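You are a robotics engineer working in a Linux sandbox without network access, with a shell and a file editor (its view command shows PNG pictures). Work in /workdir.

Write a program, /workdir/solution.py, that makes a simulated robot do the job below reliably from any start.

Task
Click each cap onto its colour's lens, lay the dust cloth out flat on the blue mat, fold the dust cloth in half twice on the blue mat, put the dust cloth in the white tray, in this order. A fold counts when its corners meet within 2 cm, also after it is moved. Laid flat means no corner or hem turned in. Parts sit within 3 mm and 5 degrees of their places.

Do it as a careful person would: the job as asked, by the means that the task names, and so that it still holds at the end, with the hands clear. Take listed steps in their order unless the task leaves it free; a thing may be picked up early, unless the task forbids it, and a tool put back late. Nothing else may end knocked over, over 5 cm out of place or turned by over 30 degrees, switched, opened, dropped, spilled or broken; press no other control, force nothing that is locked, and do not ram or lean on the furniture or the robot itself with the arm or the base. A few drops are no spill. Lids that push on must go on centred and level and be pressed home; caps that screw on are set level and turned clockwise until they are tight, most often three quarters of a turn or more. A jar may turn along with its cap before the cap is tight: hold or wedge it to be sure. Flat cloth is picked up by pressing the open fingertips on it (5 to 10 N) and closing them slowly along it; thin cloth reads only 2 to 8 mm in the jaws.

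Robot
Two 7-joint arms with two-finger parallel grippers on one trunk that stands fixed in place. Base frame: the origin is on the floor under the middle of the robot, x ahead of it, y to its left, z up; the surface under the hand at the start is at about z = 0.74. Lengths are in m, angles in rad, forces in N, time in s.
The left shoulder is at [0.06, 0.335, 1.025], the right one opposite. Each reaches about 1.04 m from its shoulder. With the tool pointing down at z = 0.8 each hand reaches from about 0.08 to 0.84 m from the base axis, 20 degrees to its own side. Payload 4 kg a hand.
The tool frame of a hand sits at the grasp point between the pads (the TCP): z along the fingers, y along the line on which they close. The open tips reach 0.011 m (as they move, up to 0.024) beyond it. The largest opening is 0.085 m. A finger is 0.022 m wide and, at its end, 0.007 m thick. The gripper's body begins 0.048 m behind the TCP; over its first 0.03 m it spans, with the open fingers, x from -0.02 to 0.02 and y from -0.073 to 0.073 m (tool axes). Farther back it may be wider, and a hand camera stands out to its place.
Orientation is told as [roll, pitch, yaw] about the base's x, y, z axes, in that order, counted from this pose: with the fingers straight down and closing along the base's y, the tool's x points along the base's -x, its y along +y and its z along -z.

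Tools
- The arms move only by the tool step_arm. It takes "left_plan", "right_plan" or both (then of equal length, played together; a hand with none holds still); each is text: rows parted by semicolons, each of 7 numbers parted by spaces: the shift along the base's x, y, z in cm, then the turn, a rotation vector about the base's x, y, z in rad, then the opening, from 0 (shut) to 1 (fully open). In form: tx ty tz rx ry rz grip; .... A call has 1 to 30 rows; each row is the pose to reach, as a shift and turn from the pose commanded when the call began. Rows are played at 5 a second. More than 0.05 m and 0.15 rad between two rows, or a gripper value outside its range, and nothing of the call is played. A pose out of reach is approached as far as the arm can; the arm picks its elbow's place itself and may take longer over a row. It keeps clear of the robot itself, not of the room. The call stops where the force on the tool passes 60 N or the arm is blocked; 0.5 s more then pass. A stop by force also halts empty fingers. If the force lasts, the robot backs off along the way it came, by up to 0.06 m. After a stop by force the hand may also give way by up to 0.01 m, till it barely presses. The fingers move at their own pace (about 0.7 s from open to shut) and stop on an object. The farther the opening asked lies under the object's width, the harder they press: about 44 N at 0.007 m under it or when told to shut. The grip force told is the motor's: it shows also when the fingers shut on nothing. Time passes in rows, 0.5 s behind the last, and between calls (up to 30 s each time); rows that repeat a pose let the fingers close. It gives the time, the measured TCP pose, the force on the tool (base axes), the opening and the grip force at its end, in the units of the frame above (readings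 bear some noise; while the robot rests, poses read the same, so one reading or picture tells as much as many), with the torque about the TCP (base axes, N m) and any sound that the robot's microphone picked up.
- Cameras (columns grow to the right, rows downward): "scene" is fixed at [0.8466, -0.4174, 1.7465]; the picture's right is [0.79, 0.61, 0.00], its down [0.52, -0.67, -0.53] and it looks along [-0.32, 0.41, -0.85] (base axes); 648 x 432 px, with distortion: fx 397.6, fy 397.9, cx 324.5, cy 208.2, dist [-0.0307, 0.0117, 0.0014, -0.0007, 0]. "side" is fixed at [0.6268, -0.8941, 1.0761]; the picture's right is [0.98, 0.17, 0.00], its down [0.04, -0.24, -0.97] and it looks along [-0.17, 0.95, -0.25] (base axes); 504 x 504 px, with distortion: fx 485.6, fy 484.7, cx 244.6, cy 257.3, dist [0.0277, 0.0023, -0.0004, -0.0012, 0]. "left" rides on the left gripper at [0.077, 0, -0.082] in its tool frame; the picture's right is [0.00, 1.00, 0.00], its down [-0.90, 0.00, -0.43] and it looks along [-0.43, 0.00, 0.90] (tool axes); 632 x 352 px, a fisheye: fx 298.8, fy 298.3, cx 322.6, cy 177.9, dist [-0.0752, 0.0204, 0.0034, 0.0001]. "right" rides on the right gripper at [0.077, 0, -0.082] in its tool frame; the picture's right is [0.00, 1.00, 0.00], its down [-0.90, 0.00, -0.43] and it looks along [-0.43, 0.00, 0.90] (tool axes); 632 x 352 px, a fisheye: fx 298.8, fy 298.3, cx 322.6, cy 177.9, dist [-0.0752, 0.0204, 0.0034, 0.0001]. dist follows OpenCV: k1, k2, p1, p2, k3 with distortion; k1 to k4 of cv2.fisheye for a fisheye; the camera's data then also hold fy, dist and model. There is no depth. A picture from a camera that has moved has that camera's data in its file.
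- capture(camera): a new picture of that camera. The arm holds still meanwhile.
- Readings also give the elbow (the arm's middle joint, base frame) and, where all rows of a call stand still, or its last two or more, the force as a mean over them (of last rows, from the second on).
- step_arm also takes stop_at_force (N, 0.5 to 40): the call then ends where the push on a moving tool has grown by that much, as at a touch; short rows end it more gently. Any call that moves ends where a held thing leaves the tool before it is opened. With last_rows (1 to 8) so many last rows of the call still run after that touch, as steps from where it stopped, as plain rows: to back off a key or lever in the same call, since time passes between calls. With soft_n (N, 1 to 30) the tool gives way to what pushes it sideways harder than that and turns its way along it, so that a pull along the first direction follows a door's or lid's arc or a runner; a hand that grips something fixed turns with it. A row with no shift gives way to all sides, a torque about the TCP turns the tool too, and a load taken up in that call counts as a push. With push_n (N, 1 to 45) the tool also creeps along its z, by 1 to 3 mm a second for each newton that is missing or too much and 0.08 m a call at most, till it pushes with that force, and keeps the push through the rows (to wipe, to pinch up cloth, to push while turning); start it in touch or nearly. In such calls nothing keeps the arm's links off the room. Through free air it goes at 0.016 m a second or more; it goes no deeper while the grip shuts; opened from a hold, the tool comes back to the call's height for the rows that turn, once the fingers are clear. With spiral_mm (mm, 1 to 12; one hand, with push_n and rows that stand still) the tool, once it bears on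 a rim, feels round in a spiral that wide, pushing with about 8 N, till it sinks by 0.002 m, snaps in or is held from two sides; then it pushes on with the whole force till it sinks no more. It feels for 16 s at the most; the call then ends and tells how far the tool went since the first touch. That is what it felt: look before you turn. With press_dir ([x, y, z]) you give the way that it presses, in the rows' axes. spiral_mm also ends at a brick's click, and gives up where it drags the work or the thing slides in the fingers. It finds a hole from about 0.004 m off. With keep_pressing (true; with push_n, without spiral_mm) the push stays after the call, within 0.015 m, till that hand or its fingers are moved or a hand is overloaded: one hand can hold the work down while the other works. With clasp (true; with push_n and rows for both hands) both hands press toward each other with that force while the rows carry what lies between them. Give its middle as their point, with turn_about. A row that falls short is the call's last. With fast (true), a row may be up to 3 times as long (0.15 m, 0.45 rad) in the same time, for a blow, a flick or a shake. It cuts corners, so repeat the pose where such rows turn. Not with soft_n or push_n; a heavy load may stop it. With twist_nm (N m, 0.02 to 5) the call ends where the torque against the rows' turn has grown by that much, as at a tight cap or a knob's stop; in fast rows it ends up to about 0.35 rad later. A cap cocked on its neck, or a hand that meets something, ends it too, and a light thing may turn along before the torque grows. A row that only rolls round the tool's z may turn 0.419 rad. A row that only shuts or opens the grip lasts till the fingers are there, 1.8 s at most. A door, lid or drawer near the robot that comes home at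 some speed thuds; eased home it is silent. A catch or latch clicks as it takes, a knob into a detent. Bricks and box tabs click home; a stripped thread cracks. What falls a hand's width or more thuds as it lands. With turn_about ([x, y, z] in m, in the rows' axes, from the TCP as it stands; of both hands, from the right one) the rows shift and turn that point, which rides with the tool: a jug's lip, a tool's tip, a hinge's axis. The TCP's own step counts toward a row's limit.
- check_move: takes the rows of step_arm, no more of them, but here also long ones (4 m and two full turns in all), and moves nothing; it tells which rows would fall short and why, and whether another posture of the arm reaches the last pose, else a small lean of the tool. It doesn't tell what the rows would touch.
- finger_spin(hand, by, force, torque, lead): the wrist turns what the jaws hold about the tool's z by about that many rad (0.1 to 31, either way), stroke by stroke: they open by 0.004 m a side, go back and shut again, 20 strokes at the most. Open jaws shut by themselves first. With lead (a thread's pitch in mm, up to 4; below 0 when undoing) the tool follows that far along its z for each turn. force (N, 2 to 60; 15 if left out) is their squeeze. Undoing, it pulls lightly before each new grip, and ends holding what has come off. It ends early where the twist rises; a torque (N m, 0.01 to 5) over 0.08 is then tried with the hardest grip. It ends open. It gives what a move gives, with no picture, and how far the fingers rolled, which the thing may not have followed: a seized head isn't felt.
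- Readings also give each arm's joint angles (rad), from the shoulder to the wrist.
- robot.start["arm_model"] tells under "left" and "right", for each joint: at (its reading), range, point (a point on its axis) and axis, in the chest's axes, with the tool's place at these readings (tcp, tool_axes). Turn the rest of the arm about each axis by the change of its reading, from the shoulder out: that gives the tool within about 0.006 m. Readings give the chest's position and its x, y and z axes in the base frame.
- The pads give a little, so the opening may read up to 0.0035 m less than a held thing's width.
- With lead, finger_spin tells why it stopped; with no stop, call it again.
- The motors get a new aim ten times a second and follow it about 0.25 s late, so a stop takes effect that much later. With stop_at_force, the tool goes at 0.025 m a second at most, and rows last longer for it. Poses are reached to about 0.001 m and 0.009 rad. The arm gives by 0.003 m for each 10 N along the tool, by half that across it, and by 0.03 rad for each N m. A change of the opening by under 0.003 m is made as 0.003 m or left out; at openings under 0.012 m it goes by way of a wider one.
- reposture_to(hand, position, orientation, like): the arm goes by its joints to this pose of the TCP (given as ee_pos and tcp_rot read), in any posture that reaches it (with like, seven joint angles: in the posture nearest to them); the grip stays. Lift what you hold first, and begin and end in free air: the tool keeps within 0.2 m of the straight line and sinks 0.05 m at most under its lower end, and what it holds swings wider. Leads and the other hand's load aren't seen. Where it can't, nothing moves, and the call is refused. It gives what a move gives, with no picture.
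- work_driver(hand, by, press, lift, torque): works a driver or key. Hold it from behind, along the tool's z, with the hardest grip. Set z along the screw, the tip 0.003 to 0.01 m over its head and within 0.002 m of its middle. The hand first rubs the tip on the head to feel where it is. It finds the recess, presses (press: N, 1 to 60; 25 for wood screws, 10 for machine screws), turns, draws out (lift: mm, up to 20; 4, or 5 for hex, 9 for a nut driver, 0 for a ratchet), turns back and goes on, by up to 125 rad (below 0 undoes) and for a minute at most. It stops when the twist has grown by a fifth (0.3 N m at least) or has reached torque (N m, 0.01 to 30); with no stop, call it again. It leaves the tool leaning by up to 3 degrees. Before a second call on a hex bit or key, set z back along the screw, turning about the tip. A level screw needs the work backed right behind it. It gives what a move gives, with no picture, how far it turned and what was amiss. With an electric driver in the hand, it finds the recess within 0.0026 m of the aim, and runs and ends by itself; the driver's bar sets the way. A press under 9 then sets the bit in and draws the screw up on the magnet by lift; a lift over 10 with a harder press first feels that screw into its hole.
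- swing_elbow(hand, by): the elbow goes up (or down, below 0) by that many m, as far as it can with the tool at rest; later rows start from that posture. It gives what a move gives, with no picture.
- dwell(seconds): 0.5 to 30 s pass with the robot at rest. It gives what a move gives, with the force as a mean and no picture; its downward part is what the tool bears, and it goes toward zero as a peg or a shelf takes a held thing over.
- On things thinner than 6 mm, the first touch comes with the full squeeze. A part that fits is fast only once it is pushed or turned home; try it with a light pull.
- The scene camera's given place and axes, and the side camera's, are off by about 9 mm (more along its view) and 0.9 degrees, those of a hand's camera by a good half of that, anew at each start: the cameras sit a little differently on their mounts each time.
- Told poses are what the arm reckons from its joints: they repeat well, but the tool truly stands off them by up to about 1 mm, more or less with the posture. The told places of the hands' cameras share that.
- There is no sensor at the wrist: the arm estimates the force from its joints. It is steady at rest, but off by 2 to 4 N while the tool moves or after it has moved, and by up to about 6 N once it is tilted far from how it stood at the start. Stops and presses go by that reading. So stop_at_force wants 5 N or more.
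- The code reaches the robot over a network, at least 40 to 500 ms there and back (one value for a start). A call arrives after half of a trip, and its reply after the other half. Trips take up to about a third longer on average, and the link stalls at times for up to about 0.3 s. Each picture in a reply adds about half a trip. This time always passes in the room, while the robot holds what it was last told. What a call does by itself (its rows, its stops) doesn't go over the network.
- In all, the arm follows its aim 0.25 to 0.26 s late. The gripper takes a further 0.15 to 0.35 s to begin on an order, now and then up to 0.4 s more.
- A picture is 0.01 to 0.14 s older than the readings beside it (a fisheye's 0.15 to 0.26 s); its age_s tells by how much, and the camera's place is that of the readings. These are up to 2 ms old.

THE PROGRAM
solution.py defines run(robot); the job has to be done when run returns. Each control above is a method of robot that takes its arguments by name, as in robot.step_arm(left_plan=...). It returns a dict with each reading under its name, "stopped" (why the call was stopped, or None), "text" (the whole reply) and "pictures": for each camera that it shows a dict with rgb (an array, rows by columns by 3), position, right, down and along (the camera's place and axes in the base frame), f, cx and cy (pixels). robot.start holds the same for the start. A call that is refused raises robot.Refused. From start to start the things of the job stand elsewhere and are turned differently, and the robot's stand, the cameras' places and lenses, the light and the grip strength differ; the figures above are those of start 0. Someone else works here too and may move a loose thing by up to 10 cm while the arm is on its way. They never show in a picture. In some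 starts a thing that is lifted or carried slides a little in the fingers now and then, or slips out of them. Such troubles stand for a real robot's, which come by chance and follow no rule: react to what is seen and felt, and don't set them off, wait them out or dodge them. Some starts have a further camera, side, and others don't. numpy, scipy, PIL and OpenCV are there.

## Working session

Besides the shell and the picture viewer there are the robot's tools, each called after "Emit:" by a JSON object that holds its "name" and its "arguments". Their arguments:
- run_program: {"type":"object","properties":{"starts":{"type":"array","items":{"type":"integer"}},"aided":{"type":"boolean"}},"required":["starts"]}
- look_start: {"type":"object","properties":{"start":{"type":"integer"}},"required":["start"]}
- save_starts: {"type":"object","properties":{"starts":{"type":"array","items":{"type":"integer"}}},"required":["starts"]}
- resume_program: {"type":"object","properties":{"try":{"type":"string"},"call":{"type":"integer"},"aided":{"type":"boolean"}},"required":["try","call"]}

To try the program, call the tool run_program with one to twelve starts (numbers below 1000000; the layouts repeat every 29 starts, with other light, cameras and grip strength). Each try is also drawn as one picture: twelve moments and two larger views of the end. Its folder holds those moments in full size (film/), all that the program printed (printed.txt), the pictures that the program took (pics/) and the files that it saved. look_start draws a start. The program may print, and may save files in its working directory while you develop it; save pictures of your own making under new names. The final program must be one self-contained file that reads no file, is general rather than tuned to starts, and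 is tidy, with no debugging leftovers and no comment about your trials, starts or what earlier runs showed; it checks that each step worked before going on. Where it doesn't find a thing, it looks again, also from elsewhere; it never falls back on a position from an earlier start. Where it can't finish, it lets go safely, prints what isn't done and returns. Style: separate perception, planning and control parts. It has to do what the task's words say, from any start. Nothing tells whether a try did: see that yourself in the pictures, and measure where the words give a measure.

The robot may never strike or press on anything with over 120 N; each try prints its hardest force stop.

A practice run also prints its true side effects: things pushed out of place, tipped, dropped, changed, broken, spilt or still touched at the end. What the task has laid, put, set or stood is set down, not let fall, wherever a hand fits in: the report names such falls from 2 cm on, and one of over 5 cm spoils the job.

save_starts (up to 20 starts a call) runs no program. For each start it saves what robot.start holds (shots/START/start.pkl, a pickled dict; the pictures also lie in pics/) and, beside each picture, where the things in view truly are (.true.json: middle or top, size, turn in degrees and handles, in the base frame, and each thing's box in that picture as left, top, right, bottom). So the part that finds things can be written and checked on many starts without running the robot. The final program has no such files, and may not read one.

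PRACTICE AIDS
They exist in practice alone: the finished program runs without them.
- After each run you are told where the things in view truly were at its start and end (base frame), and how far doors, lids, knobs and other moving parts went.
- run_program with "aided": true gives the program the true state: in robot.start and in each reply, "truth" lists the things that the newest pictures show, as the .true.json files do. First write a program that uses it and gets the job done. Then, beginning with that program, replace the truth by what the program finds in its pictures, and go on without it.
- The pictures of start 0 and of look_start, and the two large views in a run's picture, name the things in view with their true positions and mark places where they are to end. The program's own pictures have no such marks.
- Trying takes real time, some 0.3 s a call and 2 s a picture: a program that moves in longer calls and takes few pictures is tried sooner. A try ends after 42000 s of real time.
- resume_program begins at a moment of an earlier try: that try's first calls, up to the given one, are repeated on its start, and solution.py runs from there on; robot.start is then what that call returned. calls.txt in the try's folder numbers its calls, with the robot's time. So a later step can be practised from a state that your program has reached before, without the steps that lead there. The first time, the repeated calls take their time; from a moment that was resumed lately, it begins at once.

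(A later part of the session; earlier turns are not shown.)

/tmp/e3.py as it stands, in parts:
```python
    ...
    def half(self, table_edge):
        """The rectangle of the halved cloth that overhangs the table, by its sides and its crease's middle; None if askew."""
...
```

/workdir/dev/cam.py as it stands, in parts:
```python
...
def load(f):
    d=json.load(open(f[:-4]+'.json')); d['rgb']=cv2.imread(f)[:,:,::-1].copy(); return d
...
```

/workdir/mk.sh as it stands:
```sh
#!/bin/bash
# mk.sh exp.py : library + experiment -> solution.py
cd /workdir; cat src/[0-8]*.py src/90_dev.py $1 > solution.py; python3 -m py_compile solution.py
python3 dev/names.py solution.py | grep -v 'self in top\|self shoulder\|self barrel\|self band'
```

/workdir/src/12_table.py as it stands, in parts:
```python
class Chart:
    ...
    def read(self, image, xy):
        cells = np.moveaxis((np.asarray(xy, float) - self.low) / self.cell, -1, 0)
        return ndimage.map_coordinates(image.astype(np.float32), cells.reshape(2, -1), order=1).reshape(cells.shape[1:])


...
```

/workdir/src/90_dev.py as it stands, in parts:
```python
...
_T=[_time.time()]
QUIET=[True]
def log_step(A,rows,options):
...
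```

View /workdir/v/m1.png

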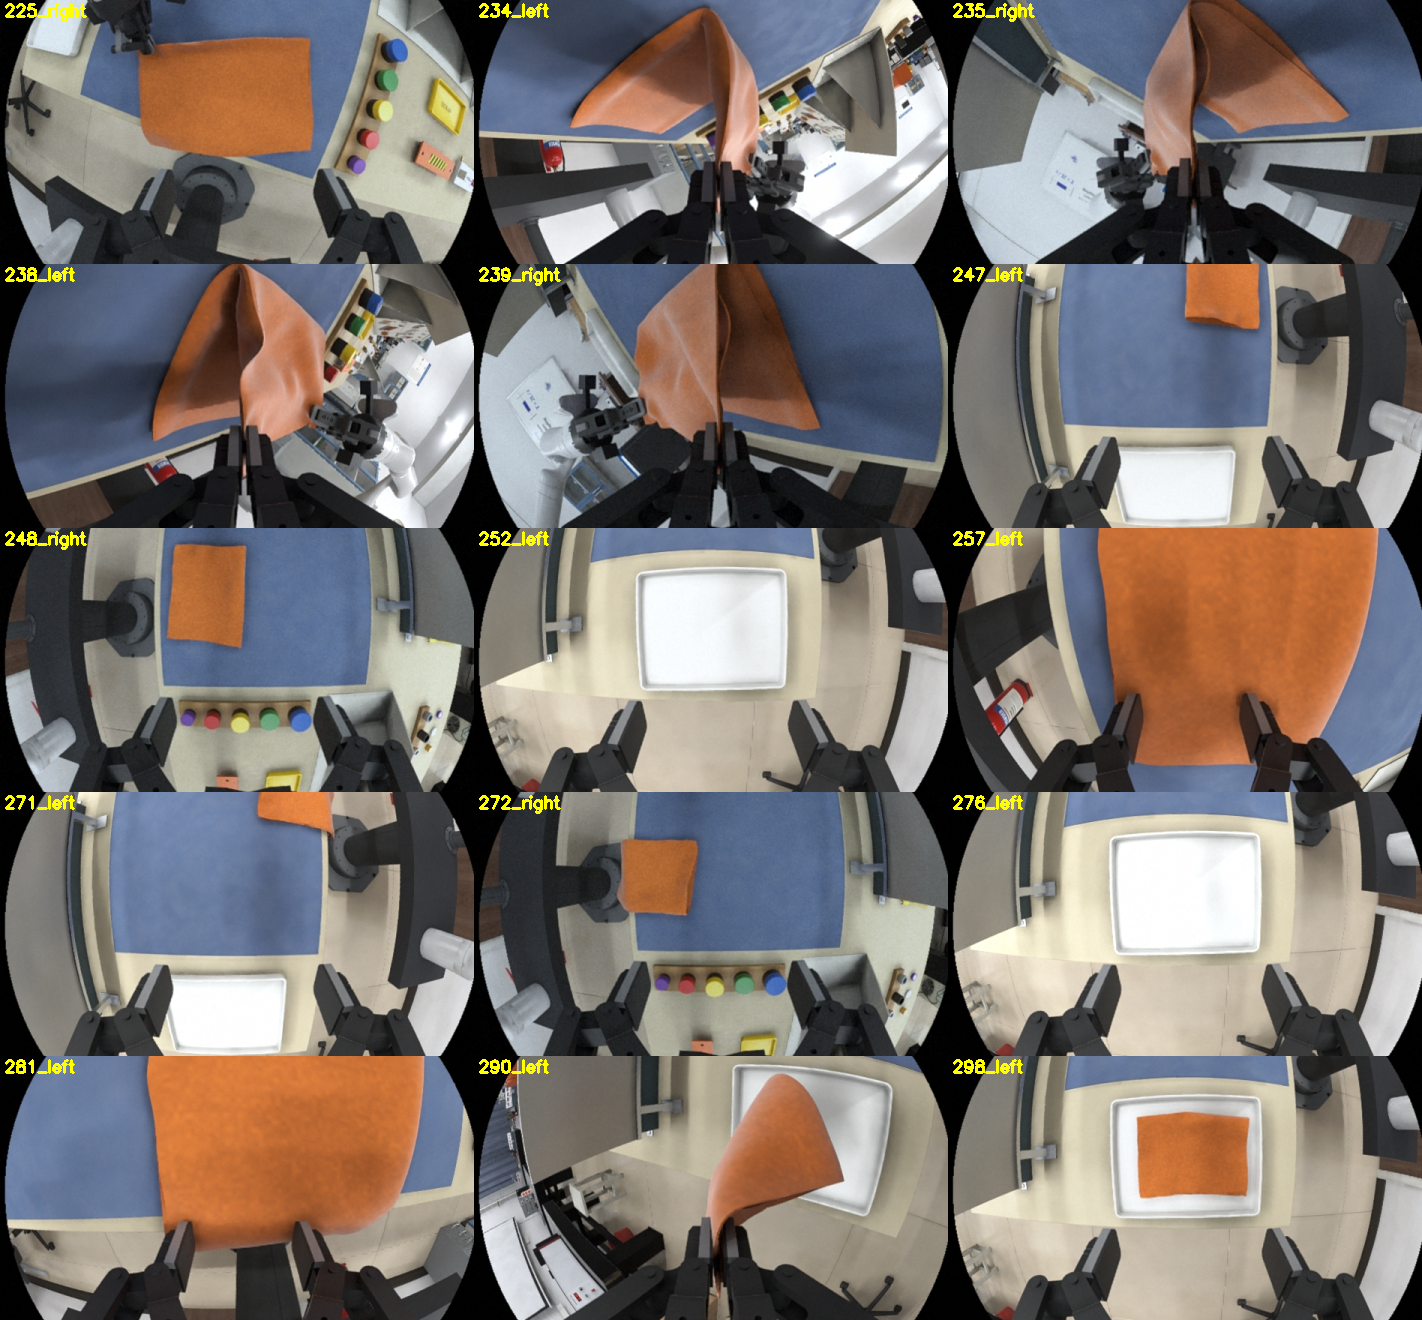

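```bash
cd /workdir; cp solution.py dev/solution_167.py; cp -r src src_bak_167; cat exp/full.py; sed -i 's/^QUIET=\[True\]/QUIET=[True]/' src/90_dev.py; ./mk.sh exp/full.py; python3 - <<'Q'
import cv2,numpy as np,glob
P='runs/167_start1010/'
a=cv2.imread(P+'pics/298_left.png')[30:240,190:440]
f=sorted(glob.glob(P+'film/*.png'))[-1]; b=cv2.imread(f); print(b.shape)
b=b[90:190,330:450]
cv2.imwrite('v/a.png',np.hstack([cv2.resize(a,(750,630),interpolation=cv2.INTER_CUBIC),cv2.resize(b,(756,630),interpolation=cv2.INTER_CUBIC)]))
Q
```

```text
CLOTH_TRIES=4
_run=run
def run(robot):
    try: _run(robot)
    except Exception as e:
        import traceback; log('CRASH',traceback.format_exc()[-900:])
(400, 640, 3)
```

View /workdir/v/a.png

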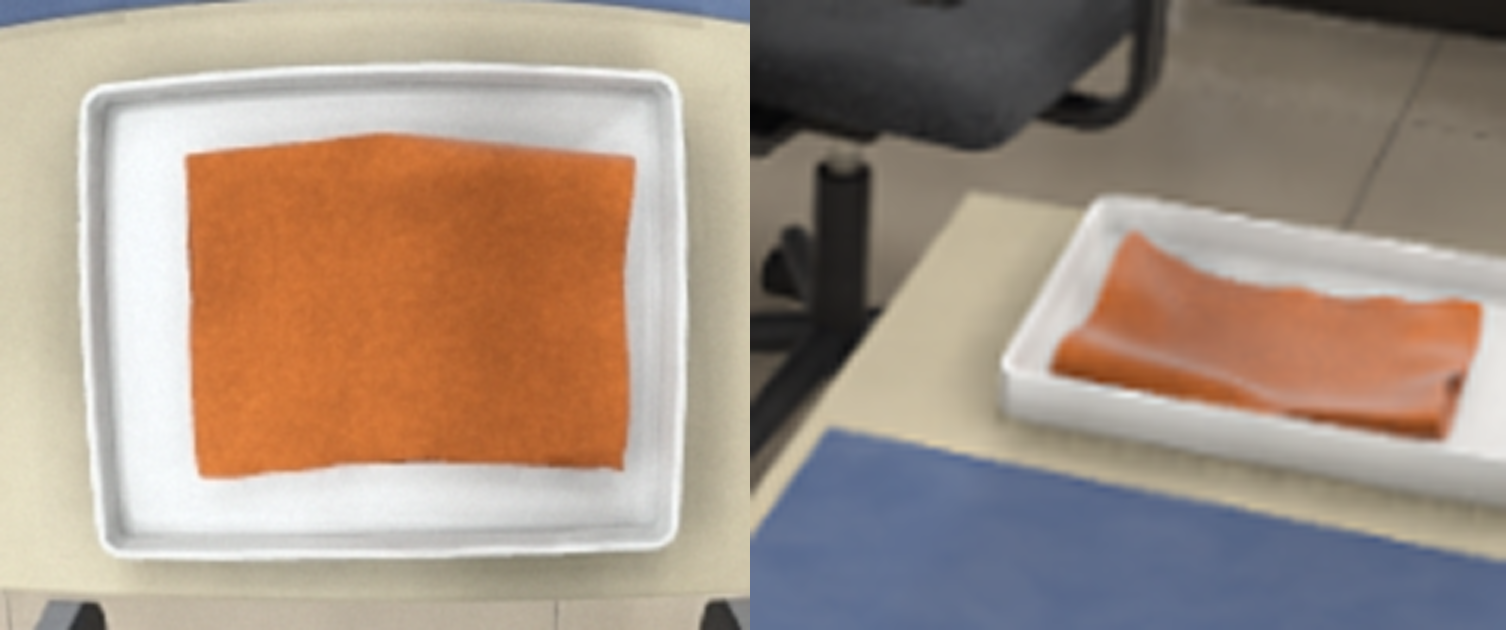

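Emit:
{"name": "run_program", "arguments": {"starts": [1007,1010,1002,1005], "aided": true}}

```text
start 1007: the program ran to its end; ended at 437 s after 242 calls; force stops 0; side effects: none; picture: runs/168_start1007/film.png
truly, at the start (base frame, m): purple lens cap middle [0.69, -0.371, 0.746], turned 178.0 degrees; red lens cap middle [0.614, -0.418, 0.746], turned 17.0 degrees; yellow lens cap middle [0.455, -0.388, 0.746], turned -31.0 degrees; green lens cap middle [0.677, -0.439, 0.746], turned -78.0 degrees; blue lens cap middle [0.513, -0.452, 0.746], turned -177.0 degrees; dust cloth middle [0.7, -0.01, 0.751], its own corners [[0.552, -0.195, 0.743], [0.706, -0.146, 0.743], [0.856, 0.166, 0.761], [0.714, 0.117, 0.743]], 39% lying open; blue mat top [0.675, -0.01, 0.742], turned -90.0 degrees; white tray top [0.629, 0.379, 0.744], turned -88.0 degrees; chamber cover middle [0.58, -0.57, 0.757], turned -90.0 degrees
truly, at the end (base frame, m): purple lens cap middle [0.503, -0.32, 0.776], turned 154.0 degrees; red lens cap middle [0.555, -0.32, 0.782], turned 13.0 degrees; yellow lens cap middle [0.611, -0.32, 0.79], turned -6.0 degrees; green lens cap middle [0.67, -0.32, 0.778], turned -73.0 degrees; blue lens cap middle [0.733, -0.32, 0.786], turned -97.0 degrees; dust cloth middle [0.618, 0.378, 0.749], its own corners [[0.52, 0.443, 0.747], [0.52, 0.444, 0.75], [0.521, 0.439, 0.752], [0.521, 0.442, 0.745]], 27% lying open; blue mat top [0.675, -0.01, 0.742], turned -90.0 degrees; white tray top [0.629, 0.379, 0.744], turned -88.0 degrees; white tray middle [0.629, 0.379, 0.755], turned -88.0 degrees; chamber cover middle [0.58, -0.57, 0.757], turned -90.0 degrees; scrap tray middle [0.72, -0.57, 0.751], turned -90.0 degrees
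Done: the lenses are capped and the folded cloth is in the tray.

start 1010: the program ran to its end; ended at 461 s after 242 calls; force stops 0; side effects: none; picture: runs/168_start1010/film.png
truly, at the start (base frame, m): purple lens cap middle [0.737, -0.281, 0.746], turned 178.0 degrees; red lens cap middle [0.675, -0.32, 0.746], turned 43.0 degrees; yellow lens cap middle [0.489, -0.391, 0.746], turned 9.0 degrees; green lens cap middle [0.75, -0.342, 0.746], turned 60.0 degrees; blue lens cap middle [0.565, -0.327, 0.746], turned 80.0 degrees; dust cloth middle [0.715, 0.074, 0.751], its own corners [[0.553, -0.098, 0.743], [0.712, -0.061, 0.743], [0.885, 0.237, 0.761], [0.74, 0.2, 0.743]], 39% lying open; blue mat top [0.675, 0.09, 0.742], turned -90.0 degrees; white tray top [0.649, 0.489, 0.744], turned -89.0 degrees; chamber cover middle [0.58, -0.47, 0.757], turned -90.0 degrees
truly, at the end (base frame, m): purple lens cap middle [0.503, -0.22, 0.776], turned 165.0 degrees; red lens cap middle [0.555, -0.22, 0.782], turned 40.0 degrees; yellow lens cap middle [0.611, -0.22, 0.791], turned -8.0 degrees; green lens cap middle [0.67, -0.22, 0.778], turned 105.0 degrees; blue lens cap middle [0.733, -0.22, 0.786], turned 120.0 degrees; dust cloth middle [0.632, 0.483, 0.748], its own corners [[0.528, 0.54, 0.749], [0.529, 0.545, 0.75], [0.532, 0.537, 0.752], [0.531, 0.539, 0.745]], 27% lying open; blue mat top [0.675, 0.09, 0.742], turned -90.0 degrees; white tray top [0.649, 0.489, 0.744], turned -89.0 degrees; chamber cover middle [0.58, -0.47, 0.757], turned -90.0 degrees; white tray middle [0.649, 0.489, 0.755], turned -89.0 degrees; scrap tray middle [0.72, -0.47, 0.751], turned -90.0 degrees
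Done: the lenses are capped and the folded cloth is in the tray.

start 1002: the program ran to its end; ended at 485 s after 251 calls; force stops 0; side effects: none; picture: runs/168_start1002/film.png
truly, at the start (base frame, m): purple lens cap middle [0.706, -0.499, 0.746], turned -89.0 degrees; red lens cap middle [0.452, -0.415, 0.746], turned -119.0 degrees; yellow lens cap middle [0.492, -0.471, 0.746], turned -95.0 degrees; green lens cap middle [0.705, -0.439, 0.746], turned -173.0 degrees; blue lens cap middle [0.552, -0.482, 0.746], turned 83.0 degrees; dust cloth middle [0.701, -0.036, 0.751], its own corners [[0.581, -0.241, 0.743], [0.729, -0.167, 0.743], [0.83, 0.16, 0.762], [0.697, 0.092, 0.743]], 38% lying open; blue mat top [0.675, -0.06, 0.742], turned -90.0 degrees; white tray top [0.58, 0.315, 0.744], turned -90.0 degrees; chamber cover middle [0.58, -0.62, 0.757], turned -90.0 degrees
truly, at the end (base frame, m): purple lens cap middle [0.503, -0.37, 0.776], turned -73.0 degrees; red lens cap middle [0.555, -0.37, 0.782], turned -129.0 degrees; yellow lens cap middle [0.611, -0.37, 0.79], turned -79.0 degrees; green lens cap middle [0.67, -0.37, 0.778], turned -167.0 degrees; blue lens cap middle [0.733, -0.37, 0.786], turned 157.0 degrees; dust cloth middle [0.575, 0.314, 0.748], its own corners [[0.471, 0.379, 0.745], [0.474, 0.374, 0.747], [0.474, 0.367, 0.751], [0.479, 0.379, 0.745]], 27% lying open; blue mat top [0.675, -0.06, 0.742], turned -90.0 degrees; white tray top [0.58, 0.315, 0.744], turned -90.0 degrees; white tray middle [0.58, 0.315, 0.755], turned -90.0 degrees; chamber cover middle [0.58, -0.62, 0.757], turned -90.0 degrees; scrap tray middle [0.72, -0.62, 0.751], turned -90.0 degrees
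Done: the lenses are capped and the folded cloth is in the tray.

start 1005: the program ran to its end; ended at 466 s after 268 calls; force stops 0; side effects: none; picture: runs/168_start1005/film.png
truly, at the start (base frame, m): purple lens cap middle [0.697, -0.362, 0.746], turned -93.0 degrees; red lens cap middle [0.475, -0.321, 0.746], turned 180.0 degrees; yellow lens cap middle [0.464, -0.442, 0.746], turned -165.0 degrees; green lens cap middle [0.627, -0.381, 0.746], turned 180.0 degrees; blue lens cap middle [0.546, -0.368, 0.746], turned -74.0 degrees; dust cloth middle [0.65, 0.018, 0.751], its own corners [[0.575, -0.207, 0.743], [0.704, -0.106, 0.743], [0.732, 0.238, 0.761], [0.619, 0.142, 0.743]], 38% lying open; blue mat top [0.675, 0.04, 0.742], turned -90.0 degrees; white tray top [0.661, 0.414, 0.744], turned -90.0 degrees; chamber cover middle [0.58, -0.52, 0.757], turned -90.0 degrees; white tray middle [0.661, 0.414, 0.755], turned -90.0 degrees
truly, at the end (base frame, m): purple lens cap middle [0.503, -0.27, 0.776], turned -104.0 degrees; red lens cap middle [0.555, -0.27, 0.782], turned -168.0 degrees; yellow lens cap middle [0.611, -0.27, 0.79], turned -177.0 degrees; green lens cap middle [0.67, -0.27, 0.778], turned 174.0 degrees; blue lens cap middle [0.733, -0.27, 0.786], turned 40.0 degrees; dust cloth middle [0.653, 0.413, 0.75], its own corners [[0.55, 0.475, 0.746], [0.552, 0.475, 0.748], [0.551, 0.468, 0.75], [0.559, 0.476, 0.745]], 27% lying open; blue mat top [0.675, 0.04, 0.742], turned -90.0 degrees; white tray top [0.661, 0.414, 0.744], turned -90.0 degrees; chamber cover middle [0.58, -0.52, 0.757], turned -90.0 degrees; white tray middle [0.661, 0.414, 0.755], turned -90.0 degrees; scrap tray middle [0.72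, -0.52, 0.751], turned -90.0 degrees
cloth: the fingers missed the middle of an edge
Done: the lenses are capped and the folded cloth is in the tray.
```

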